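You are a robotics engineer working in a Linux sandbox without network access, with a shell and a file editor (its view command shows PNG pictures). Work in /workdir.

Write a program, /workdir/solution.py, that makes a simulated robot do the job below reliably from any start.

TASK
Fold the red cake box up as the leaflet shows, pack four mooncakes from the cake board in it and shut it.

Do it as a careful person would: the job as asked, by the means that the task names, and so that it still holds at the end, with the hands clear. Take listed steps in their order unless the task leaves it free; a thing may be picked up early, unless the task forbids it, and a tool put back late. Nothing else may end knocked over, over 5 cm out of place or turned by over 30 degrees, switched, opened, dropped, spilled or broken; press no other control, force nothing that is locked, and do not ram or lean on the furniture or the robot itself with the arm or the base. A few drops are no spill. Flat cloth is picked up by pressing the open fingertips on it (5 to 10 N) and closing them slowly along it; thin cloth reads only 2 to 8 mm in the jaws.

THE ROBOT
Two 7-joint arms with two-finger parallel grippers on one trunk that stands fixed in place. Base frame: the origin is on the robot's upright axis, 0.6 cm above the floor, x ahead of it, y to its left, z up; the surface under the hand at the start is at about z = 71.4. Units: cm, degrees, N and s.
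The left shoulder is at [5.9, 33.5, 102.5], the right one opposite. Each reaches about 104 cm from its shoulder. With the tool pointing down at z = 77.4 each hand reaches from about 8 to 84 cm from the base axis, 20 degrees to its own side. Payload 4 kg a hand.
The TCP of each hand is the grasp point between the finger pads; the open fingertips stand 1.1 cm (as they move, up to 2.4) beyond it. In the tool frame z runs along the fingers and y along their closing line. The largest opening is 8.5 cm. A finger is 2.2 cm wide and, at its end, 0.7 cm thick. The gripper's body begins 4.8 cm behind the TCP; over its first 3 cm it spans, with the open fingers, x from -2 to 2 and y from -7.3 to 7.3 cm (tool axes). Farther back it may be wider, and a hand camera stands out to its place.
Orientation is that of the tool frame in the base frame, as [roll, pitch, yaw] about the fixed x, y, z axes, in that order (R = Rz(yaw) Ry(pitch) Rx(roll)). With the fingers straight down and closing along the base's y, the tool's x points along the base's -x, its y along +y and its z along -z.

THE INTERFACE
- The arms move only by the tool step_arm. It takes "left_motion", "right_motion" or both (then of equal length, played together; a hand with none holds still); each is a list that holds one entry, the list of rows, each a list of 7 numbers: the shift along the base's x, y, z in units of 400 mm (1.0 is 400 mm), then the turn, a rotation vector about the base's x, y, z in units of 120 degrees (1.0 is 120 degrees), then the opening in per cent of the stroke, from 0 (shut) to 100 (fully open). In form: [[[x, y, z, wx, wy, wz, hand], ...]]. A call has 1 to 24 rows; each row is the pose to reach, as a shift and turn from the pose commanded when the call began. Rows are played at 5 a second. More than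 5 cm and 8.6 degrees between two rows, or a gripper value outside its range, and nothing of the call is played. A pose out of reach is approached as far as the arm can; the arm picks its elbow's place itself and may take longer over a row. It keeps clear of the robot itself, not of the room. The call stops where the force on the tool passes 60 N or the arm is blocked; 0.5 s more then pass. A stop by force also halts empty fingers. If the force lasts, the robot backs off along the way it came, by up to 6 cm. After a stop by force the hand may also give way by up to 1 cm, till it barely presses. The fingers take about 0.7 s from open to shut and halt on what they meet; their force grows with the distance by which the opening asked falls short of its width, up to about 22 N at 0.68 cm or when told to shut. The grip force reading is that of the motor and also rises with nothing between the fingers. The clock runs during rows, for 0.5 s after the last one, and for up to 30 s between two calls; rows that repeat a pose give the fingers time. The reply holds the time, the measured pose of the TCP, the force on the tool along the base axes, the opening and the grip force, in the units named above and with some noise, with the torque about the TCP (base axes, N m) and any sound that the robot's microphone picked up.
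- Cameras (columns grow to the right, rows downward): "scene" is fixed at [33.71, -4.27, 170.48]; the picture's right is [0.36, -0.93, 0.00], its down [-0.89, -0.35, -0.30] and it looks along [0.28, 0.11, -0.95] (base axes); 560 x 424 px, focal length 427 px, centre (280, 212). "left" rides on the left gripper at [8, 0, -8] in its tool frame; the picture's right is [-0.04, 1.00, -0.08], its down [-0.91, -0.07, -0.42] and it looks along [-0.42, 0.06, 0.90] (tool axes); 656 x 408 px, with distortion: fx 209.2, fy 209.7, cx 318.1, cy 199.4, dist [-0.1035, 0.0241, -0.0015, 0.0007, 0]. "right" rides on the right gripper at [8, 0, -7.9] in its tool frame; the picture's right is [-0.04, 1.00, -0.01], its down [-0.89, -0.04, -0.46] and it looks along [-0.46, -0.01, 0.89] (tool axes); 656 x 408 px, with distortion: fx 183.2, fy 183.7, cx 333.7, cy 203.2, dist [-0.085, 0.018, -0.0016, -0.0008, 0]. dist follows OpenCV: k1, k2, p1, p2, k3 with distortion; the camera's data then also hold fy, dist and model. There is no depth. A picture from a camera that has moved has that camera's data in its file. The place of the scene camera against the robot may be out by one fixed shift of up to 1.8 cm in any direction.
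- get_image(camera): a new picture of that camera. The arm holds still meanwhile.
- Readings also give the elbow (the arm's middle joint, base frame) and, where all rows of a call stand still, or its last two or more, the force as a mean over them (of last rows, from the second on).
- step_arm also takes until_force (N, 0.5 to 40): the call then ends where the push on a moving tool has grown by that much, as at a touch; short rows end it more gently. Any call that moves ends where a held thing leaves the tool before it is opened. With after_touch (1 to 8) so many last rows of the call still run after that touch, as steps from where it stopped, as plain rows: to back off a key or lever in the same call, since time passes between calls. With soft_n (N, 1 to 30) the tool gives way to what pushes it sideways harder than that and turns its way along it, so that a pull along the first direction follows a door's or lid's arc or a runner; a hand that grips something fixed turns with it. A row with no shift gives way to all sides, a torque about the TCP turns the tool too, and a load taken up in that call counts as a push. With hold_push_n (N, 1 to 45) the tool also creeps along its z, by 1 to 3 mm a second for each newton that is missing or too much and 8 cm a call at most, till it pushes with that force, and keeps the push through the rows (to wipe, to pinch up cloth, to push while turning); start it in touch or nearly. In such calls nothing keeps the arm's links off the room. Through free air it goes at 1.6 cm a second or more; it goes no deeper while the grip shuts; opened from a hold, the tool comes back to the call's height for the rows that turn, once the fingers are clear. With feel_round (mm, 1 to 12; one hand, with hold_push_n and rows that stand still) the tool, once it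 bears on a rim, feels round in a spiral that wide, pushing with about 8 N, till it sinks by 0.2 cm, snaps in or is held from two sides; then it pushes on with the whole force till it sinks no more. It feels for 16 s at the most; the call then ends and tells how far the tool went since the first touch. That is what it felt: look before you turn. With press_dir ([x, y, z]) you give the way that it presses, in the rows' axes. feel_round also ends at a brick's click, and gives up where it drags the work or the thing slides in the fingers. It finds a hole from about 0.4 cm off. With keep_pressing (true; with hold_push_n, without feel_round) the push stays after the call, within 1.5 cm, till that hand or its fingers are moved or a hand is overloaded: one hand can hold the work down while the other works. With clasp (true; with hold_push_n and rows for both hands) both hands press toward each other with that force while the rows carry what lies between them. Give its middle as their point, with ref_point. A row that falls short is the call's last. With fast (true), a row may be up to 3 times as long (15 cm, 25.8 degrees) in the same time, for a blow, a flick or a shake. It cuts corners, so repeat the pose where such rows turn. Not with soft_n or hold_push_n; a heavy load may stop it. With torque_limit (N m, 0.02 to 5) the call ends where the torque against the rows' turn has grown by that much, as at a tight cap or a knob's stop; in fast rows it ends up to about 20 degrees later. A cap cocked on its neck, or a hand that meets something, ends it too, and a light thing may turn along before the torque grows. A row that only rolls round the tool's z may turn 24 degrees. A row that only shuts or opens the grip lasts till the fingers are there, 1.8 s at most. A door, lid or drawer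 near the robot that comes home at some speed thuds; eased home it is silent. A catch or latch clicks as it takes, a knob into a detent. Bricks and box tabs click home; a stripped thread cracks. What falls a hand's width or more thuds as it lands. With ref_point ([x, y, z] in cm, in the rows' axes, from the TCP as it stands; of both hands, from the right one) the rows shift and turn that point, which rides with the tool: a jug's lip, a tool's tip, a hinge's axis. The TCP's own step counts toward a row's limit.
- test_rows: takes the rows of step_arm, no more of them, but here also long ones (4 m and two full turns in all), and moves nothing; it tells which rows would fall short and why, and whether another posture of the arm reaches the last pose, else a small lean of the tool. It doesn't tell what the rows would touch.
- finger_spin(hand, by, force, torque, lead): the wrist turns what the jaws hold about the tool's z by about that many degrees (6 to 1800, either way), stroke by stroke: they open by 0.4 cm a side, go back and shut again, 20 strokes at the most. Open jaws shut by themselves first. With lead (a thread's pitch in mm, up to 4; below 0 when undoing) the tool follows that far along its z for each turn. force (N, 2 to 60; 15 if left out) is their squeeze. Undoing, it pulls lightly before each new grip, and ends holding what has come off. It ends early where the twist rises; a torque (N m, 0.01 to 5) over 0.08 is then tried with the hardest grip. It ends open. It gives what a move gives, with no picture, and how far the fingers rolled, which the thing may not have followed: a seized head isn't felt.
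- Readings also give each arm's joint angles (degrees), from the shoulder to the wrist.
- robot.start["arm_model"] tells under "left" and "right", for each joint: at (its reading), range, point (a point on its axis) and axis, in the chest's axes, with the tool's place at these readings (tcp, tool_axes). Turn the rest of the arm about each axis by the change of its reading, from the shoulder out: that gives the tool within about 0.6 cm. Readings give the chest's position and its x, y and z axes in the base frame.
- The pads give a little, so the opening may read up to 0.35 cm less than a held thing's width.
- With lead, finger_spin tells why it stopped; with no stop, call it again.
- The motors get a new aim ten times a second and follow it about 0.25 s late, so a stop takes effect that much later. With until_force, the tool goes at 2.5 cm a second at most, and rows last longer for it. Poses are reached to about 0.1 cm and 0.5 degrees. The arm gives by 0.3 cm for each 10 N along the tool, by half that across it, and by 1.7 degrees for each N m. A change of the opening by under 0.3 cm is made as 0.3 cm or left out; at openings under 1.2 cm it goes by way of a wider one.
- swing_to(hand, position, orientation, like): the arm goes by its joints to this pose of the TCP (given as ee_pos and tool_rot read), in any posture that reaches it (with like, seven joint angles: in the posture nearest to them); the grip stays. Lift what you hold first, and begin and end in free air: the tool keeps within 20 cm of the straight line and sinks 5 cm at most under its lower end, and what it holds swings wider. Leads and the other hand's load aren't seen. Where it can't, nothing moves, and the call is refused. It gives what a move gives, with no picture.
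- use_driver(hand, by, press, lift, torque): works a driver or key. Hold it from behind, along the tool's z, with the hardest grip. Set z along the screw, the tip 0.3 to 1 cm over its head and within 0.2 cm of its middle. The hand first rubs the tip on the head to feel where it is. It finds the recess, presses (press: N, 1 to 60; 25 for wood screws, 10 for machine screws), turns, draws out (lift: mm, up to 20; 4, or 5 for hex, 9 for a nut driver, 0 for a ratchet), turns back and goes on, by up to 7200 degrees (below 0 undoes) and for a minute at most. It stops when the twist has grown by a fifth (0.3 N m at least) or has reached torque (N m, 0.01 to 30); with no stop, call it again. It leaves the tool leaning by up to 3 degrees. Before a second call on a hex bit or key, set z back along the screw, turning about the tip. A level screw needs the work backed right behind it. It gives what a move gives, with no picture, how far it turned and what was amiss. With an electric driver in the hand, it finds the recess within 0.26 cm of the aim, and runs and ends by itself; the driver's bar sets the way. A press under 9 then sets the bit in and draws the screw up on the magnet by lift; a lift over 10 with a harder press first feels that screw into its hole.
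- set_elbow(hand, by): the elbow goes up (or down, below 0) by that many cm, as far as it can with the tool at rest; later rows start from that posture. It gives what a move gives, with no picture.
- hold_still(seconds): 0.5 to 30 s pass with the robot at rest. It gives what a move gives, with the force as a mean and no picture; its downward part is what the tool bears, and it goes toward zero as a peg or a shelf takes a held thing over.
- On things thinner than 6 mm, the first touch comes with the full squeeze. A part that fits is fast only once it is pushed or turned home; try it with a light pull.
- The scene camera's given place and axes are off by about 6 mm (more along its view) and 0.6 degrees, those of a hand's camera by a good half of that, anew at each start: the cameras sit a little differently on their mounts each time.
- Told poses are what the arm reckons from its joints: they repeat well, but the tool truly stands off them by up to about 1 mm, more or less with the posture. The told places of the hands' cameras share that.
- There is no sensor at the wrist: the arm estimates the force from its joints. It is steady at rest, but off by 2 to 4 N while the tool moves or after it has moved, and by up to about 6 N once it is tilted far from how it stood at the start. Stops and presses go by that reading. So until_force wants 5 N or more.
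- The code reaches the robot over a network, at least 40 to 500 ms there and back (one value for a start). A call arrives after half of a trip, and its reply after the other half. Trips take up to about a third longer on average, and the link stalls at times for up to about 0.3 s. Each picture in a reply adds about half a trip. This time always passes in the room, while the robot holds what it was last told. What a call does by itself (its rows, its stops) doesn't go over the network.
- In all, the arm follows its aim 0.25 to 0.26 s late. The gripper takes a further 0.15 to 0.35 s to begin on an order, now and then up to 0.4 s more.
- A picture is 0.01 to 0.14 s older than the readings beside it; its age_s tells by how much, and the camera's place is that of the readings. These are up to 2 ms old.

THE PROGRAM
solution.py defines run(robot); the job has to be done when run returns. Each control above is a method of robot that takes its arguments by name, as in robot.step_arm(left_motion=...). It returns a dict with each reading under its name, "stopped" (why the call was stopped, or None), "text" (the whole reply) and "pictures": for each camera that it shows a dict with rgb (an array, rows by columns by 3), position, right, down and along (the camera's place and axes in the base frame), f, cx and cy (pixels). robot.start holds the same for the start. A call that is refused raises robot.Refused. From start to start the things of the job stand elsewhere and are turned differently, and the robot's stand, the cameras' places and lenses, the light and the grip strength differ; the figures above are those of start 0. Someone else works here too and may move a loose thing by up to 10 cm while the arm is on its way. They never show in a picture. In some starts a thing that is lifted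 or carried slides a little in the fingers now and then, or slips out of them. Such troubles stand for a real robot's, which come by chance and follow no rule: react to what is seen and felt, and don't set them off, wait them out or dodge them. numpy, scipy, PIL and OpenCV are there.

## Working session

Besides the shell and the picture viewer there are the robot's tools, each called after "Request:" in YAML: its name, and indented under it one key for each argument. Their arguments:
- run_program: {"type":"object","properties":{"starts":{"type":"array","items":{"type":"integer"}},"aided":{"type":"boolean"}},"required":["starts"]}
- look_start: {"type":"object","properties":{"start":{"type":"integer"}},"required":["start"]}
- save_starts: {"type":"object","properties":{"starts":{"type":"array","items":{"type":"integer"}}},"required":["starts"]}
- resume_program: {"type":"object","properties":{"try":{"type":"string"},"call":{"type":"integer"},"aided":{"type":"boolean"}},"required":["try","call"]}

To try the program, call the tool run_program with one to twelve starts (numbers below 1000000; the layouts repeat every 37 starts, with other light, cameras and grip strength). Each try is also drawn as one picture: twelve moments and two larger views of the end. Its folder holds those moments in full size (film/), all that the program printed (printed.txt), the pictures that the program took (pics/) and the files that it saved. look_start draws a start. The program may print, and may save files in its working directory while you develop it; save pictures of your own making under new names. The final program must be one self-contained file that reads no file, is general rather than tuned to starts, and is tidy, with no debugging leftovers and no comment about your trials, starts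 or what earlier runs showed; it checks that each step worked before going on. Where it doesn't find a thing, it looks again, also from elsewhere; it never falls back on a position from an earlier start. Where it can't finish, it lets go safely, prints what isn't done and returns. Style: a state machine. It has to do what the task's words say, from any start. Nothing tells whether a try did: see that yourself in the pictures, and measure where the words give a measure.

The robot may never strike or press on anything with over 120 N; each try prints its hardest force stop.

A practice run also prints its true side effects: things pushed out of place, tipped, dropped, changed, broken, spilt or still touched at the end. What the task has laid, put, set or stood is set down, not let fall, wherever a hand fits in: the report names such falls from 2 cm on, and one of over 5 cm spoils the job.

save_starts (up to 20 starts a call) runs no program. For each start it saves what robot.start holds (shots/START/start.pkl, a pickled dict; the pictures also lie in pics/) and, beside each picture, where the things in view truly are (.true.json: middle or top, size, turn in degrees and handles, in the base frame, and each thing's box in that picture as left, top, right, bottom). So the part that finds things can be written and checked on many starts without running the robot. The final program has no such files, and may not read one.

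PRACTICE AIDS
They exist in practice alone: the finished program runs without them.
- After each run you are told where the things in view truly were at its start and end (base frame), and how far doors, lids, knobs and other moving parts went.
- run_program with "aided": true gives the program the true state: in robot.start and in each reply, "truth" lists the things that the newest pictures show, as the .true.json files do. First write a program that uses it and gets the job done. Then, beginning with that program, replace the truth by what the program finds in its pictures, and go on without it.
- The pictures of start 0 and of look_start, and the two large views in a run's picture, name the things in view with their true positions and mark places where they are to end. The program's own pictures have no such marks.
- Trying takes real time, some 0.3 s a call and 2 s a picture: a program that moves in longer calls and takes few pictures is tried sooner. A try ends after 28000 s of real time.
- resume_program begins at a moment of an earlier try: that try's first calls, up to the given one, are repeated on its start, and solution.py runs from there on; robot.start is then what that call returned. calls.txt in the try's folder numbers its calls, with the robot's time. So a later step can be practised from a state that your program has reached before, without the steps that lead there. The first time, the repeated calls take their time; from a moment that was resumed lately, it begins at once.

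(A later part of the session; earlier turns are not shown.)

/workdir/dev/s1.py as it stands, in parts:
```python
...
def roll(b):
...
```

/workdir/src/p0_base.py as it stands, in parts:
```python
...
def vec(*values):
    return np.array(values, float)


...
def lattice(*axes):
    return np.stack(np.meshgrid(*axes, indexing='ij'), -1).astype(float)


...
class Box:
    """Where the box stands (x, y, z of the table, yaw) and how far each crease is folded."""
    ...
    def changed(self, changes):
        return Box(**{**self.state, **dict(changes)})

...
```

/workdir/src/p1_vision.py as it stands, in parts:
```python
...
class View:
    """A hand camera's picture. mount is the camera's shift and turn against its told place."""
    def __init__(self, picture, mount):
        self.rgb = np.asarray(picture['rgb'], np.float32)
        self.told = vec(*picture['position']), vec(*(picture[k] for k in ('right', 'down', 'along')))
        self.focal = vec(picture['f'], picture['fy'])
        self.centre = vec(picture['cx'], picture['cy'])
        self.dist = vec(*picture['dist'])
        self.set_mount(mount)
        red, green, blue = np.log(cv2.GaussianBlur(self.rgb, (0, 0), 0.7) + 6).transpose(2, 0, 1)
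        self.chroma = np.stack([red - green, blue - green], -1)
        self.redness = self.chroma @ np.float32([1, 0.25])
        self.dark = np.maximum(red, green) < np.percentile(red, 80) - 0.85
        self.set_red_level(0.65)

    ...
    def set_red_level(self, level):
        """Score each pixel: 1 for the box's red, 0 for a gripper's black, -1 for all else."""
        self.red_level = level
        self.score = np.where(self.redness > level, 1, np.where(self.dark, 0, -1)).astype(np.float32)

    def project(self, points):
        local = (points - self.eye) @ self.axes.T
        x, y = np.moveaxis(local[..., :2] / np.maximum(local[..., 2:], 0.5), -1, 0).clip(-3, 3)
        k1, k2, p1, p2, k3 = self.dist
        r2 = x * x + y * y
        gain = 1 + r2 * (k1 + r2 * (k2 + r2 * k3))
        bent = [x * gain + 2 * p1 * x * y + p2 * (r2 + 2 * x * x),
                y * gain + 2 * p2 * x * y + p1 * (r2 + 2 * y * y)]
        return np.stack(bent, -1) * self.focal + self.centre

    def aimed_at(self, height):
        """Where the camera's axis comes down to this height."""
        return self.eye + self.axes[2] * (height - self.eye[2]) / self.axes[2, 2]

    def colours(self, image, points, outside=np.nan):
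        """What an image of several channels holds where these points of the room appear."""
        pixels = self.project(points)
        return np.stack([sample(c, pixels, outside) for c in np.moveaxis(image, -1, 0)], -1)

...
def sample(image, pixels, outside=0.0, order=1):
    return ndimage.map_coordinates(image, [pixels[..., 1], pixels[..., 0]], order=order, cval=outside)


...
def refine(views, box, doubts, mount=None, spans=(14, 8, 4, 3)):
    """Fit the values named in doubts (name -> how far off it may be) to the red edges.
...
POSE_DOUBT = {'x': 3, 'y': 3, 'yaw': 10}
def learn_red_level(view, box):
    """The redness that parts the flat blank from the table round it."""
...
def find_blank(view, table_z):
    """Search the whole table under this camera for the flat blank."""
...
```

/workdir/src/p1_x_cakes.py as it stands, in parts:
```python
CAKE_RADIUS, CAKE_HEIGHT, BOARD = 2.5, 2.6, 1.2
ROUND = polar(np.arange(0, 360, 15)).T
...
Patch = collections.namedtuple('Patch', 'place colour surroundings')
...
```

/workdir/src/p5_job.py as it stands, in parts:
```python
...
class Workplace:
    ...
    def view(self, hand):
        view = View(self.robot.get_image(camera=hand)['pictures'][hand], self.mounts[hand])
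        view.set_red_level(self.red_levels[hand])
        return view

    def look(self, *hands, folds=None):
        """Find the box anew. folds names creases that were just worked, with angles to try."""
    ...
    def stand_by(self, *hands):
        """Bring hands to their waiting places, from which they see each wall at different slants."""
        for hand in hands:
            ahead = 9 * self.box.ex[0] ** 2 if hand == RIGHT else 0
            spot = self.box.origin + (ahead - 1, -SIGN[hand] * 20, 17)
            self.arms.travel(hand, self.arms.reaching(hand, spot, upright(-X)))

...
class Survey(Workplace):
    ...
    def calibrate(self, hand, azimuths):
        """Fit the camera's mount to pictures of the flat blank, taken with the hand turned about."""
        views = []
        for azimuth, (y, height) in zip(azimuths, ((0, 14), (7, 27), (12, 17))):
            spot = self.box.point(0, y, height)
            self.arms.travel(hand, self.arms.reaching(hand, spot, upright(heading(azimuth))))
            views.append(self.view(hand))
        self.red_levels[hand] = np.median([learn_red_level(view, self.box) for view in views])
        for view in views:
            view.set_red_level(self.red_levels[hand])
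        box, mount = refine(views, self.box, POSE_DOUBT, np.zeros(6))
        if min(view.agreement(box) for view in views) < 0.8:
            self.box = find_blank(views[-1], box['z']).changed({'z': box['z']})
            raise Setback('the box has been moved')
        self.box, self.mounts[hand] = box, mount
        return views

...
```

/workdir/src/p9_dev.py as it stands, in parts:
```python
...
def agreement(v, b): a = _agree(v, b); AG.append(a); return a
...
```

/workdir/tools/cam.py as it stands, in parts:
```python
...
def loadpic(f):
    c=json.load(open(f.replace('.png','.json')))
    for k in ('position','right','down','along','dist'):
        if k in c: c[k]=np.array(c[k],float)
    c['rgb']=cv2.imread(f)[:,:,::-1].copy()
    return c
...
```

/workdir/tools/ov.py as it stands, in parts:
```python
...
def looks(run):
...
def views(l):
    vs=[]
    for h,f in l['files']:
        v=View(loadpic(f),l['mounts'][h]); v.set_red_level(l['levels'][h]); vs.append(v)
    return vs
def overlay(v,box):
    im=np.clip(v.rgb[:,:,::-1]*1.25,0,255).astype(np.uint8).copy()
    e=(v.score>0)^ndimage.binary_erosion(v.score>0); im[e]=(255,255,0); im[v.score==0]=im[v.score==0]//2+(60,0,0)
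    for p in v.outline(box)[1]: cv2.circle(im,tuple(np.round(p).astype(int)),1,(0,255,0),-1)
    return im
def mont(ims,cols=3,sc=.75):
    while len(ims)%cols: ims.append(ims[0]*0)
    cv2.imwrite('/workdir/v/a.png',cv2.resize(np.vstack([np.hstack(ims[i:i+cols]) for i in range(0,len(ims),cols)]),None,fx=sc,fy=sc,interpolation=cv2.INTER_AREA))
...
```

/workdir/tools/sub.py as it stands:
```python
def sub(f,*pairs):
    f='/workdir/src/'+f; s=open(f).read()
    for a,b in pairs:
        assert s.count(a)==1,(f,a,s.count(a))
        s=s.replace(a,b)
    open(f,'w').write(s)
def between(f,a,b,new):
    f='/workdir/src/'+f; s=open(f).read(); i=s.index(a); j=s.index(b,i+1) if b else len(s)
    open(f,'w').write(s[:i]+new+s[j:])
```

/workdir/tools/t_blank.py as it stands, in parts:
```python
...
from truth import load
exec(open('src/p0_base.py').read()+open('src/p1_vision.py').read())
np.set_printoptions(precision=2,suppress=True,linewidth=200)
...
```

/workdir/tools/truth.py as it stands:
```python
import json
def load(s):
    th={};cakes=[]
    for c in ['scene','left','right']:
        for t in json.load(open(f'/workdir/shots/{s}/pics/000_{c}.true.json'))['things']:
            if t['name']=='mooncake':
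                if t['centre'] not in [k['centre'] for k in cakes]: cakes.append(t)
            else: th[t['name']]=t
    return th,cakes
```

```bash
cd /workdir && cat src/p6_lid.py; cat tools/ov.py tools/t_cake.py tools/log.sh tools/sum.sh; ls runs | tail -22
```

```text
class Lid(Workplace):
    """The states that raise the lid, fold its wings and flap, and shut it: pictures 6 to 8."""

    def from_the_left(self, point, roll=0):
        """A rotation that lays the left hand's fingers low, so that they get under the lid."""
        ex = self.box.ex
        return self.arms.in_reach(LEFT, point, turn(ex, -roll) @ leaning(upright(ex), -ex, 55), Z)

    def raise_lid(self):
        """Tip the tray by its front wall, put a finger under the lifted lid and push that upright."""
        arms = self.arms
        self.in_work = {'back': range(0, 61, 10)}

        def pinch(z, gap=0, tilt=0):
            foot, tipped = self.box.point(2.5, -8.3, 0), turn(self.box.ex, tilt)
            rotation = arms.in_reach(RIGHT, foot, upright(-self.box.ex), self.box.ey)
            return Pose(foot + tipped @ (0.5 * self.box.ey + z * Z), tipped @ rotation, gap)

        def low(x, y, z):
            return Pose(box.point(x, y, z), self.from_the_left(box.point(x, y, z)))

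        def arc(angle, x=-8.7):
            below = np.interp(angle, [35, 90], [2.6, 1.4])
            return low(x, *((END_Y, CARD / 2) + 14 * polar(angle) + below * polar(angle - 90)))

        self.approach(RIGHT, lambda: pinch(11, 3))
        arms.travel(RIGHT, pinch(9, 3), pinch(1, 3), step=1.5)
        arms.move(RIGHT, pinch(1), dwell=4)
        require(0.6 < arms.opening(RIGHT) < 1.3, 'the front wall is not between the fingers')
        box = self.look(LEFT)
        arms.travel(LEFT, low(-15, 19, 8))
        arms.move(RIGHT, *(pinch(1, tilt=tilt) for tilt in range(3, 22, 3)))
        arms.travel(LEFT, low(-8.5, 19, 7), step=2)
        arms.move(RIGHT, *(pinch(1, tilt=tilt) for tilt in range(18, -1, -2)), pinch(0.6))
        arms.move(LEFT, *map(arc, range(39, 89, 7)), step=1.5)
        arms.wait(3)
        arms.move(LEFT, *map(arc, (75, 60, 45, 35)), arc(35, -15), step=2)
        arms.move(RIGHT, pinch(0.8, 3), dwell=3)
        self.lift_off(RIGHT)
        require(self.inspect({'back': 35})['back'] > 20, 'the lid is not up')

    def fold_wing(self, hand):
        """Put a finger under the wing, press the lid down beside it and fold the wing over."""
        arms, holder, name = self.arms, OTHER[hand], hand + ' wing'
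        self.in_work = {name: range(0, 101, 20), 'back': range(15, 56, 10)}
        slid = np.zeros(3)

        def at(u, z, lean=35):
            outward = self.outward(hand)
            rotation = leaning(upright(-outward), outward, lean)
            point = self.box.point(0, 20.5, z) + (WING_X + u) * outward + slid
            return arms.reaching(hand, point, rotation, 1, rotation[:, 0])

        def arc(angle):
            radius = np.interp(angle, [50, 90, 150], [1.9, 2.4, 2.7])
            return at(*behind_panel(radius, angle), np.interp(angle, [60, 110], [35, 20]))

        def press(angle, height=1):
            point = box.point(0, *((END_Y, height) + 12 * polar(angle)))
            away = unit(self.outward(holder) + 0.7 * unit((arms.shoulders[holder] - point) * (1, 1, 0)))
            return arms.reaching(holder, point, out_of_the_way(holder, away))

        box = self.approach(hand, lambda: at(7, 9))
        top = box['back'] + 15
        arms.travel(hand, at(7, 8), at(6, 3), at(1.3, 1.5), step=2)
        arms.travel(holder, press(top, 6), press(top))
        arms.move(holder, *map(press, np.linspace(top, 0, 11)), press(0, -1.5), step=0.8)
        slid = (arms.measured(holder).tip - press(0).tip) * (1, 1, 0)
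        arms.move(hand, *map(arc, range(55, 176, 8)), step=0.7)
        arms.wait(4)
        arms.move(hand, *map(arc, (140, 115, 90, 70)), at(7, 9, 20), step=1.5)
        arms.move(holder, *map(press, np.linspace(0, top, 11)), press(top, 6), step=1.1)
        require(self.inspect({name: 90})[name] > 65, f'the {name} is not folded in')

    def fold_flap(self):
        """Draw the lid upright by its flap, grip the flap by its faces and bend it over."""
        arms = self.arms
        self.in_work = {'flap': range(0, 81, 20), 'back': range(15, 66, 10)}
        box = self.hold_floor(RIGHT, (2, 0), self.box.ex)
        slant = leaning(upright(box.ex), -box.ex, 15)

        def hook(angle, gap=8, above=0):
            """The far finger's pad just behind the flap's edge."""
            point = box.point(-1, *((END_Y, above - 1.9) + 23 * polar(angle)))
            rotation = arms.in_reach(LEFT, point - gap / 2 * box.ey, slant, box.ex)
            return Pose(point + rotation[:, 1] * gap / 2, rotation, gap)

        def face(angle, fold, gap=0, radius=1.4):
            point = (END_Y, CARD / 2) + (WALL + LID) * polar(angle) + radius * polar(angle + fold)
            point += max(gap - CARD, 0) / 2 * polar(angle + fold + 90)
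            return Pose(box.point(-1, *point), turn(box.ex, angle + fold - 90) @ slant, gap)

        start = box['back'] + 0.8 * box['lid'] - 8
        arms.travel(LEFT, hook(start, above=13).shifted(-12 * box.ex - 8 * box.ey), hook(start, above=11))
        arms.move(LEFT, *(hook(a, np.interp(a, [50, 86], [8, 3])) for a in np.linspace(start, 86, 11)), step=2)
        for gap in (2, 1, 0):
            arms.move(LEFT, face(87, 3, gap), dwell=2)
        require(0.1 < arms.opening(LEFT) < 0.6, 'the flap is not between the fingers')
        arms.move(LEFT, *(face(np.interp(f, [3, 70, 92], [87, 35, 32]), f) for f in np.linspace(9, 92, 15)), step=2)
        arms.move(LEFT, *(face(*step) for step in np.linspace((34, 85), (48, 52), 5)), step=2)
        arms.move(LEFT, face(48, 52, 2), dwell=4)
        arms.move(LEFT, face(48, 52, 2, 8), face(48, 52, 2, 8).shifted(-14 * box.ex - 8 * box.ey), step=2)
        self.lift_off(RIGHT)
        require(self.inspect({'flap': 45})['flap'] > 20, 'the flap is not folded')

    def shut_lid(self):
        """Bring the lid down with the left hand, while the right one tucks the flap in."""
        arms = self.arms
        self.in_work = {'back': range(30, 91, 15), 'lid': range(0, 91, 10), 'flap': (45, 90)}
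        slant = leaning(upright(-self.box.ey), self.box.ex, 15)
        box = self.hold(RIGHT, (-2, -7.9, 4.6), leaning(slant, -self.box.ey, 20), 0.8, -1)
        pinned = arms.aim[RIGHT]

        def sweep(angle, x=-4):
            """One finger leads the lid; as that comes down, the other one backs the back wall."""
            wall = np.interp(angle, [0, 48, 90, 125, 140, 180, 183], [0, 48, 80, 85, 90, 90, 92])
            lead = (END_Y + np.interp(angle, [110, 150], [0.55, 0]), 0) + WALL * polar(wall) + behind_panel(7.3, angle)
            lead += 4 * (polar(min(angle, 90)) - (0, 1))
            gap = np.interp(angle, [40, 110], [0, STROKE])
            roll = np.interp(angle, [100, 120, 150], [35, 55, 34] if box['lid'] > 25 else [0, 14, 34])
            if angle > 150:
                along, down = 8.7 - lead[0], lead[1] - 3
                gap, roll = np.hypot(along, down), np.degrees(np.arctan2(down, along))
            point = box.point(x, *(lead + gap / 2 * polar(-roll)))
            return Pose.by_corner(point, self.from_the_left(point, roll), -1, gap)

        def tuck(angle, droop, radius):
            """The finger's side against the flap, which droops from the lid's edge by this angle."""
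            point = (END_Y + 0.2, WALL) + LID * polar(angle) + behind_panel(radius, 180 + droop)
            return arms.reaching(RIGHT, box.point(-3, *point), leaning(slant, -box.ey, 5), -1)

        start = np.clip(box['back'] + box['lid'] - 16, 16, 140)
        arms.travel(LEFT, sweep(start, -13).shifted(7 * Z), sweep(start, -12))
        arms.move(LEFT, sweep(start, -6), *map(sweep, np.arange(start + 5, 130, 10)), step=1.5)
        arms.move(LEFT, sweep(140), sweep(152), step=0.7)
        require(arms.give(LEFT)[2] < 1.2, 'the wings do not go in')
        arms.move(RIGHT, pinned.shifted(1.6 * Z), pinned.shifted(2.7 * Z - 1.6 * box.ey), step=0.5)
        arms.move(RIGHT, pinned.shifted(5 * Z - 4 * box.ey), tuck(152, 15, 6), tuck(152, 20, 4.4))
        arms.move(RIGHT, *(tuck(152, droop, 4.2) for droop in range(30, 71, 10)), step=0.5)
        for angle, *flap in ((156, 88, 3.8), (162, 100, 3.2), (168, 104, 2.5)):
            arms.move_both({LEFT: sweep(angle), RIGHT: tuck(angle, *flap)}, 4)
        arms.move(LEFT, sweep(174), step=0.4)
        require(arms.give(LEFT)[2] < 1.2, 'the lid does not go down')
        arms.move(RIGHT, pinned.shifted(1.7 * Z - 1.1 * box.ey), pinned.shifted(5 * Z - 4 * box.ey), step=0.5)
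        arms.move(LEFT, sweep(180), sweep(181), step=0.4, dwell=3)
        arms.move(LEFT, sweep(181).shifted(3 * Z), step=0.5)
        arms.move(LEFT, sweep(181).shifted(10 * Z), step=2)
        self.lift_off(RIGHT)
        arms.wait(5)
        box = self.inspect({'back': 90, 'lid': 90, 'flap': 90})
        require(box['back'] + box['lid'] > 174 and box['flap'] > 65, 'the lid is not shut')


# ov.py RUN n [n...] : overlay of the fitted model for the looks at these calls
import sys,pickle,glob,json; sys.path.insert(0,'/workdir/tools')
from cam import loadpic
exec(''.join(open(f).read() for f in sorted(glob.glob('/workdir/src/p[0-8]_*.py'))))
np.set_printoptions(precision=2,suppress=True,linewidth=200)
def looks(run):
    L=pickle.load(open(f'/workdir/runs/{run}/looks.pkl','rb')); F={}
    for f in sorted(glob.glob(f'/workdir/runs/{run}/pics/*.png')):
        F.setdefault(tuple(np.round(json.load(open(f[:-3]+'json'))['position'],2)),[]).append(f)
    for l in L:
        l['files']=[]
        for h,n,p in l['pics']:
            k=min(F,key=lambda k:np.abs(np.array(k)-p).sum()); l['files'].append((h,F[k].pop(0) if len(F[k])>1 else F[k][0]))
    return L
def views(l):
    vs=[]
    for h,f in l['files']:
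        v=View(loadpic(f),l['mounts'][h]); v.set_red_level(l['levels'][h]); vs.append(v)
    return vs
def overlay(v,box):
    im=np.clip(v.rgb[:,:,::-1]*1.25,0,255).astype(np.uint8).copy()
    e=(v.score>0)^ndimage.binary_erosion(v.score>0); im[e]=(255,255,0); im[v.score==0]=im[v.score==0]//2+(60,0,0)
    for p in v.outline(box)[1]: cv2.circle(im,tuple(np.round(p).astype(int)),1,(0,255,0),-1)
    return im
def mont(ims,cols=3,sc=.75):
    while len(ims)%cols: ims.append(ims[0]*0)
    cv2.imwrite('/workdir/v/a.png',cv2.resize(np.vstack([np.hstack(ims[i:i+cols]) for i in range(0,len(ims),cols)]),None,fx=sc,fy=sc,interpolation=cv2.INTER_AREA))
if __name__=='__main__':
    ims=[]
    for a in sys.argv[1:]:
        if '_' in a: L=looks(a); continue
        for l in L:
            if l['n']==int(a): ims+=[overlay(v,Box(**l['fit'])) for v in views(l)]
    mont(ims,min(3,len(ims)) if len(ims)!=4 else 2)
import sys,pickle,json,glob,time; sys.path.insert(0,'tools')
from truth import load
exec(''.join(open(f).read() for f in sorted(glob.glob('src/p[01]_*.py'))))
np.set_printoptions(precision=2,suppress=True,linewidth=200)
for s in range(37):
    d=pickle.load(open(f'shots/{s}/start.pkl','rb')); th,ck=load(s); C=np.array([t['centre'] for t in ck]); zt=th['red cake box']['foot_top_z'][0]
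    v=View(d['pictures']['right'],np.zeros(6)); t=time.time()
    a=spot_cakes(v,zt); err=lambda p: np.linalg.norm((C-p)[:,:2],axis=1).min()
    if not a: print(s,'none'); continue
    b=spot_cakes(v,zt,a[0][1]); m=[measure_cake(v,p-(0,0,1.3)) for p,_,_ in b]
    print(s,' '.join('%.0f'%err(p) for p,_,_ in a),'|',' '.join('%.1f'%err(k.foot) for k in m),'| pale',' '.join('%.1f'%k[2] for k in b),'| dD',' '.join('%.1f'%(2*k.radius-ck[0]['size'][0]) for k in m))
print(time.time()-t)
#!/bin/bash
# log.sh RUNDIR [pattern-to-drop] ; Q=1 keeps joints
grep -v '^ *$' /workdir/runs/$1/printed.txt | grep -v "${2:-^      [.>]}" | if [ -z "$Q" ]; then sed 's/ # q.*//'; else cat; fi | sed 's/  */ /g; s/\[ /[/g; s/ \]/]/g; s/; the commanded pose.*//; s/, approached as far as the arm can//; s/ (1 is at the shoulder)//' | cut -c1-${W:-170}
#!/bin/bash
# sum.sh NNN : setbacks and the last looks of each try of a run
for d in /workdir/runs/$1_*; do r=$(basename $d); echo "## $r"; /workdir/tools/log.sh $r > /tmp/l.txt
grep -E "Setback|Not done|Error|thud" /tmp/l.txt | cut -c1-120 | uniq -c | sed 's/^ *//'; grep " cakes " /tmp/l.txt | grep IN | tail -1 | sed 's/^ *\(\[[0-9]*\] cakes ...\).*IN/\1/'; grep "look lr" /tmp/l.txt | tail -1; done
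067_start2
068_start12
069_start12
070_start12
071_start43
071_start45
071_start5
071_start50
071_start51
071_start52
071_start54
071_start55
071_start56
071_start57
071_start58
071_start59
072_start43
072_start52
072_start58
073_start52
073_start55
073_start58
```

```bash
cd /workdir && W=220 tools/log.sh 071_start56 | head -40; ls runs/071_start56/pics | head -40
```

```text
=== 0 find the box (after call 0)
=== 1 feel the table (after call 6)
 [8] !! stopped in row 12 (left hand): the force on the tool changed by as much as was asked
 [10] look l [50.8 28.4 -39.9] err [0.26 -0.05] 0.2 ag [0.9] 
=== 2 map the table (after call 10)
Setback at "map the table": the box has been moved
=== 2 map the table (after call 26)
Setback at "map the table": the box has been moved
=== 2 map the table (after call 34)
Setback at "map the table": the box has been moved
=== 2 map the table (after call 50)
Setback at "map the table": the box has been moved
=== 2 map the table (after call 58)
Setback at "map the table": the box has been moved
Not done: map the table; fold one side up; turn the box to the hands; fold the other side up; fold the right front ear in; fold the right back ear in; fold the left front ear in; fold the left back ear in; make room for 
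=== end after call 74
000_left.json
000_left.png
000_right.json
000_right.png
000_scene.json
000_scene.png
007_left.json
007_left.png
012_left.json
012_left.png
016_left.json
016_left.png
019_left.json
019_left.png
021_left.json
021_left.png
024_left.json
024_left.png
027_right.json
027_right.png
029_right.json
029_right.png
032_right.json
032_right.png
037_left.json
037_left.png
040_left.json
040_left.png
042_left.json
042_left.png
047_left.json
047_left.png
050_left.json
050_left.png
052_left.json
052_left.png
055_left.json
055_left.png
058_right.json
058_right.png
```

```bash
cd /workdir && for r in 071_start45 071_start59; do echo "## $r"; W=260 tools/log.sh $r | sed -n '/=== 18/,$p' | head -42; done
```

```text
## 071_start45
=== 18 bring the box to the cakes (after call 325)
 [328] look l [48.7 17.4 -88.4] err [0.18 -0.07] 0.3 ag [0.92] 
 [338] look lr [50. 6.9 -86.] err [0.06 -0.03] -0.1 ag [0.93 0.88] 
=== 19 pack the cakes (after call 338)
 [340] look l [50. 6.8 -85.7] err [0.12 -0.09] 0.4 ag [0.96] 
 [342] cakes 1/4 [-0.1 -0.1 -0.1] dD-1.0 IN
 [344] cakes 5/4 [-0. -0.1 -0.1] dD-0.6 [-0.1 -0.1 -0.1] dD-0.7 [-5.3 25.9 -0.6] dD-0.0 [0. -0. -0.1] dD-0.9 [0.3 0. -0.1] dD-0.5 IN
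 [346] cakes 0/4 IN
Setback at "pack the cakes": the cake has gone
=== 19 pack the cakes (after call 348)
 [350] look l [50. 6.8 -85.8] err [0.11 -0.09] 0.1 ag [0.95] 
 [352] cakes 1/4 [-0.1 -0.1 -0.1] dD-1.0 IN
 [354] cakes 5/4 [-0. -0.1 -0.1] dD-0.6 [-0.1 -0.1 -0.1] dD-0.7 [-5.2 25.5 -0.6] dD-0.5 [0. 0. -0.1] dD-0.9 [0.3 0.1 -0.1] dD-0.4 IN
 [356] cakes 0/4 IN
Setback at "pack the cakes": the cake has gone
=== 19 pack the cakes (after call 358)
 [360] look l [50. 6.8 -85.8] err [0.11 -0.09] 0.1 ag [0.96] 
 [362] cakes 1/4 [-0.1 -0.1 -0.1] dD-1.0 IN
 [364] cakes 5/4 [-0. -0.1 -0.1] dD-0.6 [-0.1 -0.1 -0.1] dD-0.7 [-5.3 25.5 -0.6] dD-0.2 [0. 0.1 -0.1] dD-0.9 [0.2 0.1 -0.1] dD-0.5 IN
 [366] cakes 0/4 IN
Setback at "pack the cakes": the cake has gone
=== 19 pack the cakes (after call 368)
 [370] look l [50. 6.8 -85.8] err [0.12 -0.1] 0.1 ag [0.95] 
 [372] cakes 1/4 [-0.1 -0.1 -0.1] dD-1.0 IN
 [374] cakes 5/4 [-0. -0.1 -0.1] dD-0.6 [-0.1 -0.1 -0.1] dD-0.7 [-5.3 25.8 -0.6] dD-0.1 [0. -0. -0.1] dD-0.9 [0.3 0. -0.1] dD-0.4 IN
 [376] cakes 0/4 IN
Setback at "pack the cakes": the cake has gone
=== 19 pack the cakes (after call 378)
 [380] look l [50. 6.8 -85.7] err [0.12 -0.1] 0.1 ag [0.95] 
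 [382] cakes 1/4 [-0.1 -0.1 -0.1] dD-1.1 IN
 [384] cakes 5/4 [-0. -0.1 -0.1] dD-0.6 [-0.1 -0.1 -0.1] dD-0.7 [-5.3 25.4 -0.6] dD-0.2 [0.3 0.1 -0.1] dD-0.5 [0. 0. -0.1] dD-0.9 IN
 [386] cakes 0/4 IN
Setback at "pack the cakes": the cake has gone
Not done: pack the cakes; shut the lid
=== end after call 388
## 071_start59
=== 18 bring the box to the cakes (after call 300)
 [303] look l [45.8 17.9 -86.9] err [0. -0.21] 0.1 ag [0.9] 
 [313] look lr [45.2 10. -88.3] err [-0.02 -0.06] 0.6 ag [0.86 0.92] 
=== 19 pack the cakes (after call 313)
 [315] look l [45.1 9.9 -88.6] err [0. -0.12] 0.4 ag [0.91] 
 [317] cakes 1/4 [20.8 6.5 -0.1] dD-0.9 IN
 [319] cakes 1/4 [23.8 29.1 -0.1] dD-0.5 IN
 [322] cakes 0/4 IN
Setback at "pack the cakes": the cake has gone
=== 19 pack the cakes (after call 324)
 [326] look l [48.4 7.9 -64.2] err [0.05 -0.05] 0.7 ag [0.17 0.89] fl=80/44 
 [329] cakes 0/4 IN
 [331] cakes 1/4 [24.5 29.3 -0.1] dD-0.5 IN
 [334] cakes 0/4 IN
Setback at "pack the cakes": the cake has gone
=== 19 pack the cakes (after call 336)
 [339] look l [48.4 7.9 -64.3] err [0.07 -0.02] 0.7 ag [0.88] fl=80/44 
 [342] cakes 0/4 IN
 [345] cakes 1/4 [25.3 29.8 -0.1] dD-0.5 IN
 [347] cakes 1/4 [25.1 28.9 -0.1] dD-1.5 IN
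Setback at "pack the cakes": something is in the way of the right hand
=== 19 pack the cakes (after call 352)
 [354] look l [45.2 7.6 -68.3] err [0.07 -0.04] 0.2 ag [0.72 0.93] fl=80/45 
 [357] cakes 1/4 [23.5 10. -0.1] dD2.0 IN
 [359] cakes 1/4 [29.1 30.5 -0.1] dD-0.6 IN
 [360] !! right hand out of reach: row 24 (row 24: joint 4 at its end; short by 1.1 cm and 3.0 degrees)
 [361] !! right hand out of reach: row 1
 [362] !! right hand out of reach: row 1 (row 1: joint 4 at its end; short by 0.9 cm and 2.0 degrees)
Setback at "pack the cakes": a pose is out of reach
=== 19 pack the cakes (after call 364)
 [366] look l [45.2 7.7 -68.3] err [0.01 -0.07] 0.1 ag [0.92] fl=80/45 
 [369] cakes 1/4 [23.5 10. -0.1] dD1.9 IN
 [371] cakes 1/4 [29.1 30.5 -0.1] dD-0.7 IN
 [372] !! right hand out of reach: row 24 (row 24: joint 4 at its end; short by 1.5 cm and 5.0 degrees)
 [373] !! right hand out of reach: row 1
 [374] !! right hand out of reach: row 1 (row 1: joint 4 at its end; short by 0.9 cm and 2.0 degrees)
Setback at "pack the cakes": a pose is out of reach
Not done: pack the cakes; shut the lid
=== end after call 376
```

```bash
cd /workdir && cat > /tmp/a.py <<'E'
import sys; sys.argv=['x']; exec(open('/workdir/tools/ov.py').read().split("if __name__")[0])
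ims=[]
for run,ns in (('071_start45',(342,344,346)),('071_start59',(317,319,322))):
    for l in looks(run):
        if l['n'] in ns and 'cakes' in l:
            v=views(l)[0]; im=v.rgb[:,:,::-1].astype(np.uint8).copy()
            print(run,l['n'],l['sample'][:2], np.median(l['sample'][2],0))
            for q in l['cakes']:
                p=v.project(vec(*q['centre'])); cv2.circle(im,tuple(np.round(p).astype(int)),2,(0,255,0),-1); print('   ',q['centre'],v.colours(v.chroma,vec(*q['centre'])[None]))
            cv2.circle(im,tuple(np.round(v.project(l['sample'][0])).astype(int)),6,(255,0,0),1)
            ims.append(im)
mont(ims,3,.8)
E
python3 /tmp/a.py
```

```text
071_start45 342 (array([65.04, -9.39, 73.42]), array([ 0.37, -0.61], dtype=float32)) [ 0.06 -0.2 ]
    [57.5, -14.3, 73.4] [[ 0.34 -0.53]]
    [65.0, -9.2, 73.4] [[ 0.33 -0.57]]
    [62.5, -22.0, 73.4] [[ 0.06 -0.16]]
    [70.4, -16.8, 73.4] [[ 0.41 -0.68]]
071_start45 344 (array([65.04, -9.39, 73.42]), array([ 0.37, -0.61], dtype=float32)) [ 0.06 -0.2 ]
    [57.5, -14.3, 73.4] [[ 0.41 -0.59]]
    [65.0, -9.2, 73.4] [[ 0.39 -0.59]]
    [62.5, -22.0, 73.4] [[ 0.42 -0.56]]
    [70.4, -16.8, 73.4] [[ 0.39 -0.6 ]]
071_start45 346 (array([65.04, -9.39, 73.42]), array([ 0.37, -0.61], dtype=float32)) [ 0.06 -0.2 ]
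    [57.5, -14.3, 73.4] [[ 0.02 -0.1 ]]
    [65.0, -9.2, 73.4] [[ 0.15 -0.16]]
    [62.5, -22.0, 73.4] [[ 0.05 -0.09]]
    [70.4, -16.8, 73.4] [[ 0.38 -0.55]]
071_start59 317 (array([79.38, -6.46, 74.96]), array([ 0.74, -0.58], dtype=float32)) [ 0.09 -0.15]
    [59.0, -12.9, 75.0] [[ 0.4  -0.98]]
    [47.4, -21.2, 75.0] [[ 0.13 -0.13]]
    [58.8, -21.7, 75.0] [[ 0.11 -0.11]]
    [50.2, -11.3, 75.0] [[ 0.38 -0.87]]
071_start59 319 (array([79.38, -6.46, 74.96]), array([ 0.74, -0.58], dtype=float32)) [ 0.09 -0.15]
    [59.0, -12.9, 75.0] [[ 0.45 -0.97]]
    [47.4, -21.2, 75.0] [[ 0.4  -0.82]]
    [58.8, -21.7, 75.0] [[ 0.43 -0.91]]
    [50.2, -11.3, 75.0] [[ 0.4  -0.79]]
071_start59 322 (array([79.38, -6.46, 74.96]), array([ 0.74, -0.58], dtype=float32)) [ 0.09 -0.15]
    [59.0, -12.9, 75.0] [[nan nan]]
    [47.4, -21.2, 75.0] [[nan nan]]
    [58.8, -21.7, 75.0] [[nan nan]]
    [50.2, -11.3, 75.0] [[nan nan]]
```

View /workdir/v/a.png

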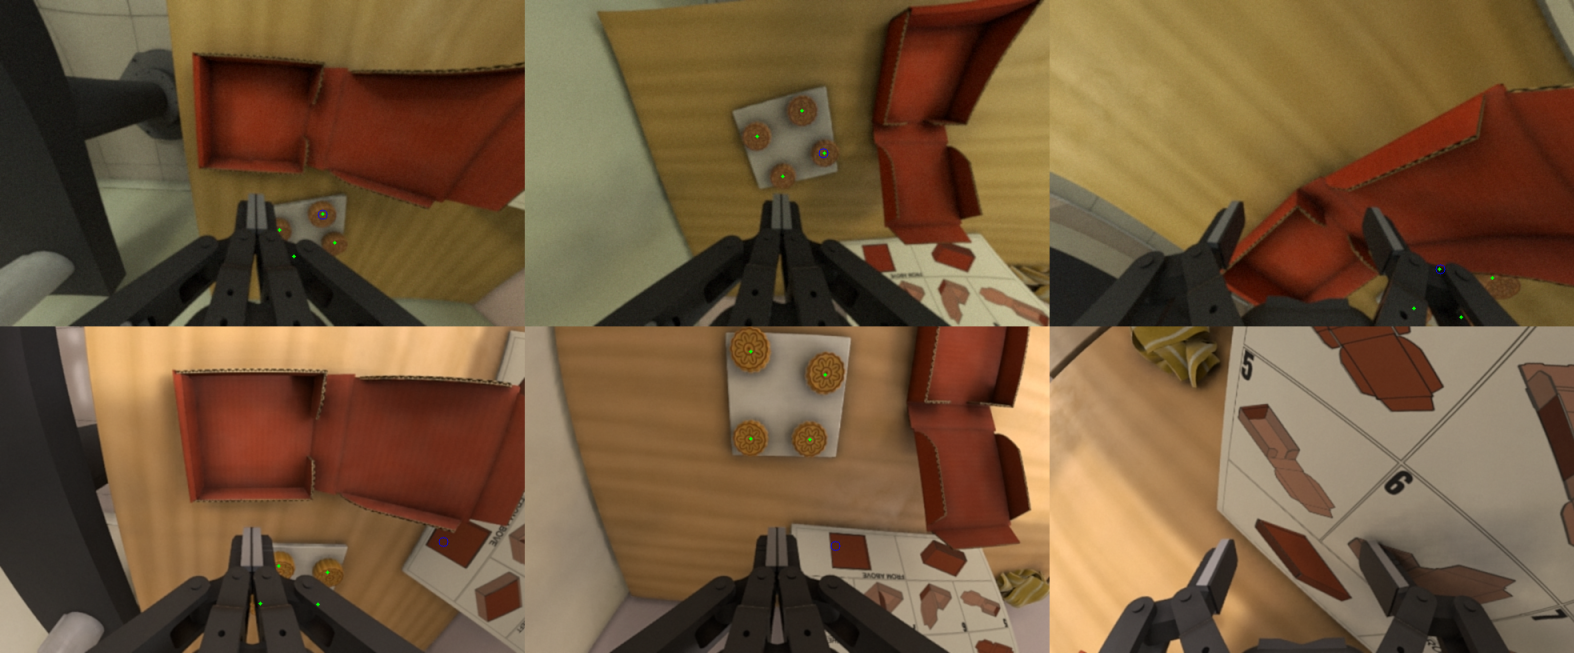

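```bash
cd /workdir && cat > /tmp/a.py <<'E'
import sys; sys.argv=['x']; exec(open('/workdir/tools/ov.py').read().split("if __name__")[0])
ims=[]
l=looks('071_start56')[0]; box=Box(**l['fit'])
for fs in (('016_left','019_left','021_left'),('027_right','029_right','032_right')):
    vs=[View(loadpic(f'/workdir/runs/071_start56/pics/{f}.png'),np.zeros(6)) for f in fs]
    lv=[learn_red_level(v,box) for v in vs]; print(lv)
    for v in vs: v.set_red_level(np.median(lv))
    box,m=refine(vs,box,POSE_DOUBT,np.zeros(6)); print(box.pose,box['z'],m,[v.agreement(box) for v in vs])
    ims+=[overlay(v,box) for v in vs]
b=find_blank(vs[-1],box['z']); print(b.pose)
mont(ims,3,.8)
E
python3 /tmp/a.py
```

```text
[np.float32(0.46912318), np.float32(0.48223433), np.float32(0.4785171)]
[ 50.68  28.68 -39.72] 70.96738807641823 [ 0.3   0.17 -0.45 -0.06  0.03  0.23] [np.float64(0.986013986013986), np.float64(1.0), np.float64(0.9921875)]
[np.float32(0.4460407), np.float32(0.43712705), np.float32(0.45261878)]
[ 50.54  28.57 -40.39] 70.96738807641823 [-0.18  0.09 -0.52  0.06 -0.17 -0.06] [np.float64(0.9439252336448598), np.float64(0.9612903225806452), np.float64(0.78125)]
[  62.44   40.57 -216.14]
```

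View /workdir/v/a.png

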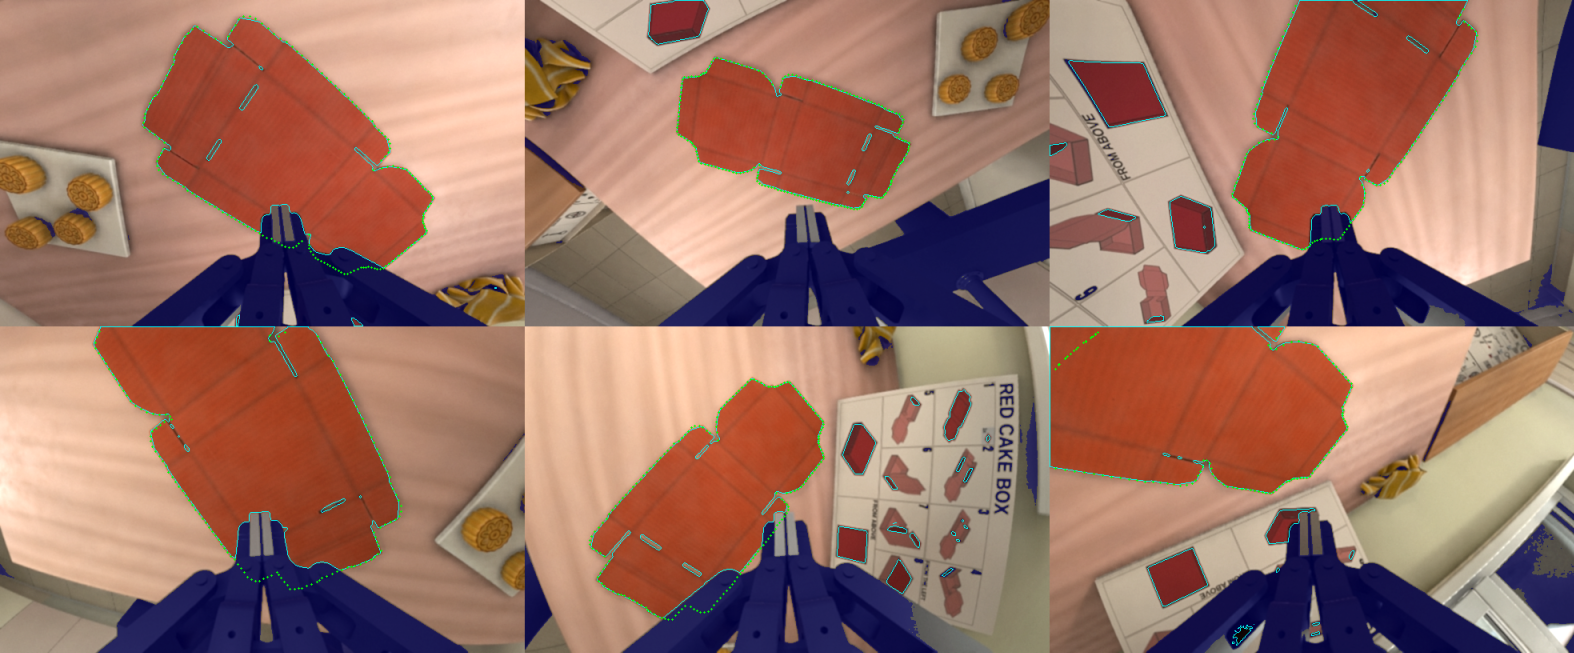

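```bash
cd /workdir && python3 - <<'E'
import json,glob,numpy as np
seen=set()
for d in sorted(glob.glob('runs/0[67]*_start*')):
    s=d.split('_')[1]
    if s in seen: continue
    seen.add(s)
    for h in('left','right'):
        try: j=json.load(open(f'{d}/pics/000_{h}.json'))
        except: continue
        k1,k2,p1,p2,k3=j['dist']; r=np.arange(0,4.3,.02); R=r*(1+r*r*(k1+r*r*(k2+r*r*k3)))*j['f']; dR=np.diff(R)/.02/j['f']
        if dR.min()<.4 or s=='start56': print(s,h,round(j['f']),j['dist'],'min slope %.2f at r=%.2f'%(dR.min(),r[dR.argmin()]),'Rmax',R.max().round(), 'r at slope<.3', r[np.argmax(dR<.3)], R[np.argmax(dR<.3)].round())
print(len(seen))
E
```

```text
start56 left 228 [-0.0898, 0.0146, 0.0006, 0.0001, 0] min slope 0.75 at r=1.34 Rmax 4155.0 r at slope<.3 0.0 0.0
start56 right 266 [-0.0774, 0.0022, 0.0008, 0.0008, 0] min slope -0.23 at r=3.24 Rmax 400.0 r at slope<.3 1.9000000000000001 378.0
start57 left 278 [-0.0929, 0.0049, 0.0008, -0.0009, 0] min slope 0.21 at r=2.38 Rmax 1121.0 r at slope<.3 1.94 388.0
start59 right 256 [-0.0793, 0.0036, -0.0005, 0.0003, 0] min slope 0.21 at r=2.56 Rmax 826.0 r at slope<.3 2.1 386.0
25
```

```bash
cd /workdir && cat > /tmp/s.py <<'E'
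exec(open('/workdir/tools/sub.py').read())
sub('p1_vision.py',
("""        self.dist = vec(*picture['dist'])
""","""        self.dist = k1, k2, _, _, k3 = vec(*picture['dist'])
        r2 = np.arange(0, 18, 0.1)  # the lens model folds back on itself far outside the picture
        self.widest = r2[np.minimum.accumulate(np.polyval([7 * k3, 5 * k2, 3 * k1, 1], r2)) > 0.3].max()
"""),
("r2 = x * x + y * y\n","r2 = np.minimum(x * x + y * y, self.widest)\n"))
sub('p5_job.py',
("""            self.box = find_blank(views[-1], box['z']).changed({'z': box['z']})
""","""            self.stand_by(hand)
            self.look(hand)
"""))
E
python3 /tmp/s.py && python3 /tmp/a.py
cat > /tmp/ds.py <<'E'
import sys; sys.argv=['x']; exec(open('/workdir/tools/ov.py').read().split("if __name__")[0])
import os
D=[]
for d in sorted(glob.glob('/workdir/runs/0*_start*')):
    run=os.path.basename(d)
    if not os.path.exists(d+'/looks.pkl'): continue
    try: L=[l for l in looks(run) if 'cakes' in l and l.get('cakes')]
    except Exception as e: print(run,e); continue
    if L: print(run,len(L),end='; ')
    for l in L: D.append(dict(run=run,n=l['n'],files=l['files'],mounts=l['mounts'],levels=l['levels'],cakes=l['cakes'],fit=l['fit']))
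pickle.dump(D,open('/workdir/dev/cakeviews.pkl','wb')); print(len(D))
E
python3 /tmp/ds.py
```

```text
[np.float32(0.46912318), np.float32(0.48223433), np.float32(0.4785171)]
[ 50.68  28.68 -39.72] 70.96738807641823 [ 0.3   0.17 -0.45 -0.06  0.03  0.23] [np.float64(0.986013986013986), np.float64(1.0), np.float64(0.9921875)]
[np.float32(0.4460407), np.float32(0.43712705), np.float32(0.45026425)]
[ 50.54  28.57 -40.39] 70.96738807641823 [-0.18  0.09 -0.52  0.06 -0.17 -0.06] [np.float64(0.9439252336448598), np.float64(0.9612903225806452), np.float64(1.0)]
[  62.44   40.56 -216.15]
053_start8 15; 055_start1 32; 055_start31 26; 058_start1 16; 058_start16 15; 058_start28 16; 058_start31 19; 058_start32 18; 058_start36 19; 058_start9 15; 060_start32 20; 062_start0 13; 062_start10 14; 062_start2 13; 062_start25 13; 062_start29 15; 062_start3 13; 062_start35 13; 062_start4 14; 062_start7 13; 071_start43 14; 071_start45 15; 071_start5 22; 071_start50 16; 071_start51 19; 071_start52 13; 071_start54 13; 071_start55 16; 071_start57 13; 071_start58 24; 071_start59 13; 510
```

```bash
cd /workdir && cat > /tmp/feat.py <<'E'
import sys; sys.argv=['x']; exec(open('/workdir/tools/ov.py').read().split("if __name__")[0])
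import time
from multiprocessing import Pool
D=pickle.load(open('/workdir/dev/cakeviews.pkl','rb'))
def cands(view,height):
    span = np.arange(-36, 36, 0.4)
    cells = lattice(span, span, [0])[:, :, 0] + view.aimed_at(height)
    chroma = view.colours(view.chroma, cells)
    def ring(radius):
        return np.array([np.roll(chroma, step, (0, 1)) for step in np.round(ROUND * radius / 0.4).astype(int)])
    def unlike(a, b):
        return np.clip(np.linalg.norm(a - b, axis=-1) / 0.2 - 0.5, 0, 1)
    inner, outer = ring(1.6), ring(3.7)
    own = np.median(inner, 0)
    score = unlike(outer, own).mean(0) - unlike(inner, own).mean(0) / 3
    score -= ndimage.uniform_filter(1 - abs(sample(view.score, view.project(cells), order=0)), 18) / 2
    score, found = np.nan_to_num(score), []
    while score.max() > 0.6:
        i, j = np.unravel_index(score.argmax(), score.shape)
        near = np.linalg.norm(cells - cells[i, j], axis=-1) < 4
        found.append((score[i,j],Patch(cells[near & (score > score[i, j] - 0.1)].mean(0), own[i, j], outer[:, i, j])))
        score[near] = 0
    return found
def f(k):
    l=D[k]; v=views(l)[0]; z=l['fit']['z']; h=z+BOARD+CAKE_HEIGHT/2; out=[]
    C=np.array([q['centre'] for q in l['cakes']]); Cp=v.eye+(C-v.eye)*((h-v.eye[2])/(C[:,2]-v.eye[2]))[:,None]
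    for s,p in cands(v,h):
        d=np.linalg.norm(Cp-p.place,axis=1)
        span=np.arange(-4,4.01,.125); g=lattice(span,span,[1.3])[:,:,0]+p.place
        out.append(dict(k=k,s=s,p=tuple(p),d=d.min(),i=d.argmin(),crop=v.colours(v.rgb,g,0),eye=v.eye))
    return out
if __name__=='__main__':
    t=time.time()
    with Pool(2) as P: R=sum(P.map(f,range(len(D))),[])
    pickle.dump(R,open('/workdir/dev/cands.pkl','wb')); print(len(R),time.time()-t)
E
python3 /tmp/feat.py
```

```text
9328 25.440834760665894
```

```bash
cd /workdir && cat > /tmp/f2.py <<'E'
import sys; sys.argv=['x']; exec(open('/workdir/tools/ov.py').read().split("if __name__")[0])
D=pickle.load(open('/workdir/dev/cakeviews.pkl','rb')); R=pickle.load(open('/workdir/dev/cands.pkl','rb'))
col={}
for r in R:
    if r['d']<1.5 and r['s']>.85: col.setdefault(D[r['k']]['run'],[]).append(r['p'][1])
col={k:np.median(v,0) for k,v in col.items()}
for r in R: r['dc']=np.linalg.norm(r['p'][1]-col[D[r['k']]['run']]); r['sc']=r['s']-max(r['dc']-.12,0)
T=[r for r in R if r['d']<2]; F=[r for r in R if r['d']>=2]
if __name__=='__main__':
  print({k[4:]:tuple(np.round(v.astype(float),2).tolist()) for k,v in col.items()})
  print('true',len(T),np.histogram([r['sc'] for r in T],[0,.6,.7,.75,.8,.85,.9,.95,1.01])[0])
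  print('false',len(F),np.histogram([r['sc'] for r in F],[0,.6,.7,.75,.8,.85,.9,.95,1.01])[0])
  def tile(r):
    im=cv2.resize(np.clip(r['crop'][:,:,::-1]*1.2,0,255).astype(np.uint8),(96,96)); cv2.putText(im,'%s %.2f'%(D[r['k']]['run'][9:],r['sc']),(1,10),0,.38,(255,255,255)); return im
  def uniq(L):
    seen={};o=[]
    for r in L:
        k=(D[r['k']]['run'],)+tuple(np.round(r['p'][0][:2]/6))
        if k not in seen: seen[k]=1;o.append(r)
    return o
  a=uniq(sorted(F,key=lambda r:-r['sc']))[:48]; b=uniq(sorted(T,key=lambda r:r['sc']))[:48]
  mont([tile(r) for r in a+b],16,1)
E
python3 /tmp/f2.py
```

```text
{'start8': (0.4, -0.34), 'start1': (0.43, -0.54), 'start31': (0.5, -0.93), 'start16': (0.52, -0.8), 'start28': (0.52, -1.11), 'start32': (0.51, -1.11), 'start36': (0.4, -1.04), 'start9': (0.51, -0.59), 'start0': (0.47, -0.98), 'start10': (0.42, -1.46), 'start2': (0.4, -0.81), 'start25': (0.33, -0.85), 'start29': (0.53, -0.76), 'start3': (0.47, -0.68), 'start35': (0.38, -0.49), 'start4': (0.42, -0.74), 'start7': (0.39, -0.66), 'start43': (0.41, -0.71), 'start45': (0.37, -0.59), 'start5': (0.42, -0.67), 'start50': (0.43, -0.75), 'start51': (0.29, -0.49), 'start52': (0.44, -0.59), 'start54': (0.48, -0.56), 'start55': (0.43, -0.48), 'start57': (0.37, -0.62), 'start58': (0.3, -0.75), 'start59': (0.39, -0.86)}
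true 1386 [ 13  24  33  34  70  93 167 952]
false 7942 [5871  279   18    2    0    2    8    1]
```

View /workdir/v/a.png

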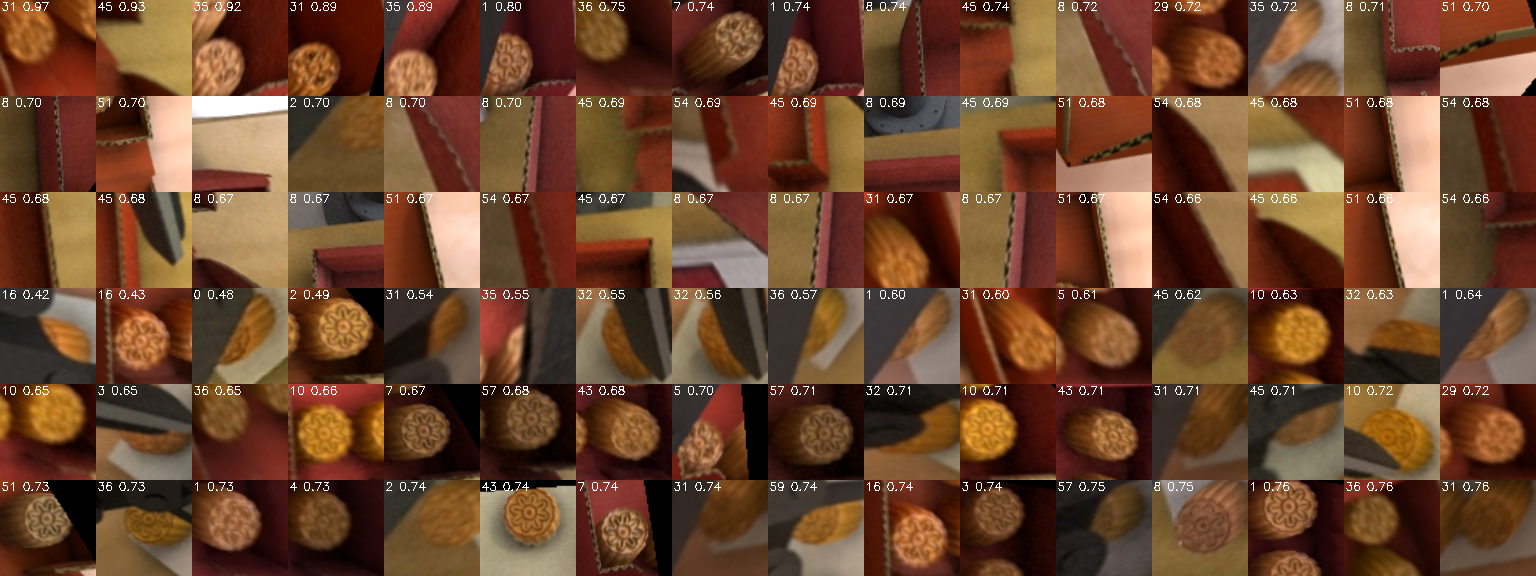

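```bash
cd /workdir && cat > /tmp/f3.py <<'E'
__name__='x'; exec(open('/tmp/f2.py').read())
span=np.arange(-4,4.01,.125); rr=np.hypot(*np.meshgrid(span,span))
def tex(r):
    L=np.log(r['crop'].sum(-1)+18); b=ndimage.gaussian_filter(L,1)-ndimage.gaussian_filter(L,2.5)
    return np.median(abs(b[rr<1.5]))*100
for r in R:
    r['t']=tex(r); own,outer=r['p'][1:]
    redder, bluer = np.moveaxis(own - outer, -1, 0)
    pale = np.clip(np.minimum(redder, -2 * bluer - redder) / 0.2, 0, 1).mean(0)
    r['sp']=r['s']-max(.8-pale,0)/2; r['dist']=np.linalg.norm(r['eye']-r['p'][0])
B=[0,.3,.5,.7,.9,1.1,1.4,2,3,20]; print(B)
for n,L in (('true near',[r for r in T if r['sc']>.8 and r['dist']<30]),('true mid',[r for r in T if r['sc']>.8 and 30<=r['dist']<38]),('true far',[r for r in T if r['sc']>.8 and r['dist']>=38]),('false col',[r for r in F if r['sc']>.68 and r['d']>4]),('false pale',[r for r in F if r['sp']>.72 and r['d']>4])):
    print(n,np.histogram([r['t'] for r in L],B)[0])
print([round(r['t'],2) for r in F if r['sc']>.8 and r['d']>4])
def tile(r):
    im=cv2.resize(np.clip(r['crop'][:,:,::-1]*1.2,0,255).astype(np.uint8),(96,96)); cv2.putText(im,'%s %.2f %.1f'%(D[r['k']]['run'][9:],r['sp'],r['t']),(1,10),0,.38,(255,255,0)); return im
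def uniq(L):
    seen={};o=[]
    for r in L:
        k=(D[r['k']]['run'],)+tuple(np.round(r['p'][0][:2]/6))
        if k not in seen: seen[k]=1;o.append(r)
    return o
a=uniq(sorted([r for r in F if r['d']>4],key=lambda r:-r['sp']))[:32]; b=uniq(sorted([r for r in T if r['sc']>.8],key=lambda r:r['t']))[:32]
mont([tile(r) for r in a+b],16,1)
E
python3 /tmp/f3.py
```

```text
[0, 0.3, 0.5, 0.7, 0.9, 1.1, 1.4, 2, 3, 20]
true near [  0   0   5   0   0   0   9 167 437]
true mid [  0   1   0   0   0   8  39 124 172]
true far [  0   0   2   1   0   2  33  69 213]
false col [ 0  9  1  0  1  2  5  6 17]
false pale [ 0 11  8  5  7 12 20 31  4]
[np.float32(0.49), np.float32(0.53), np.float32(0.49), np.float32(0.45), np.float32(0.49)]
```

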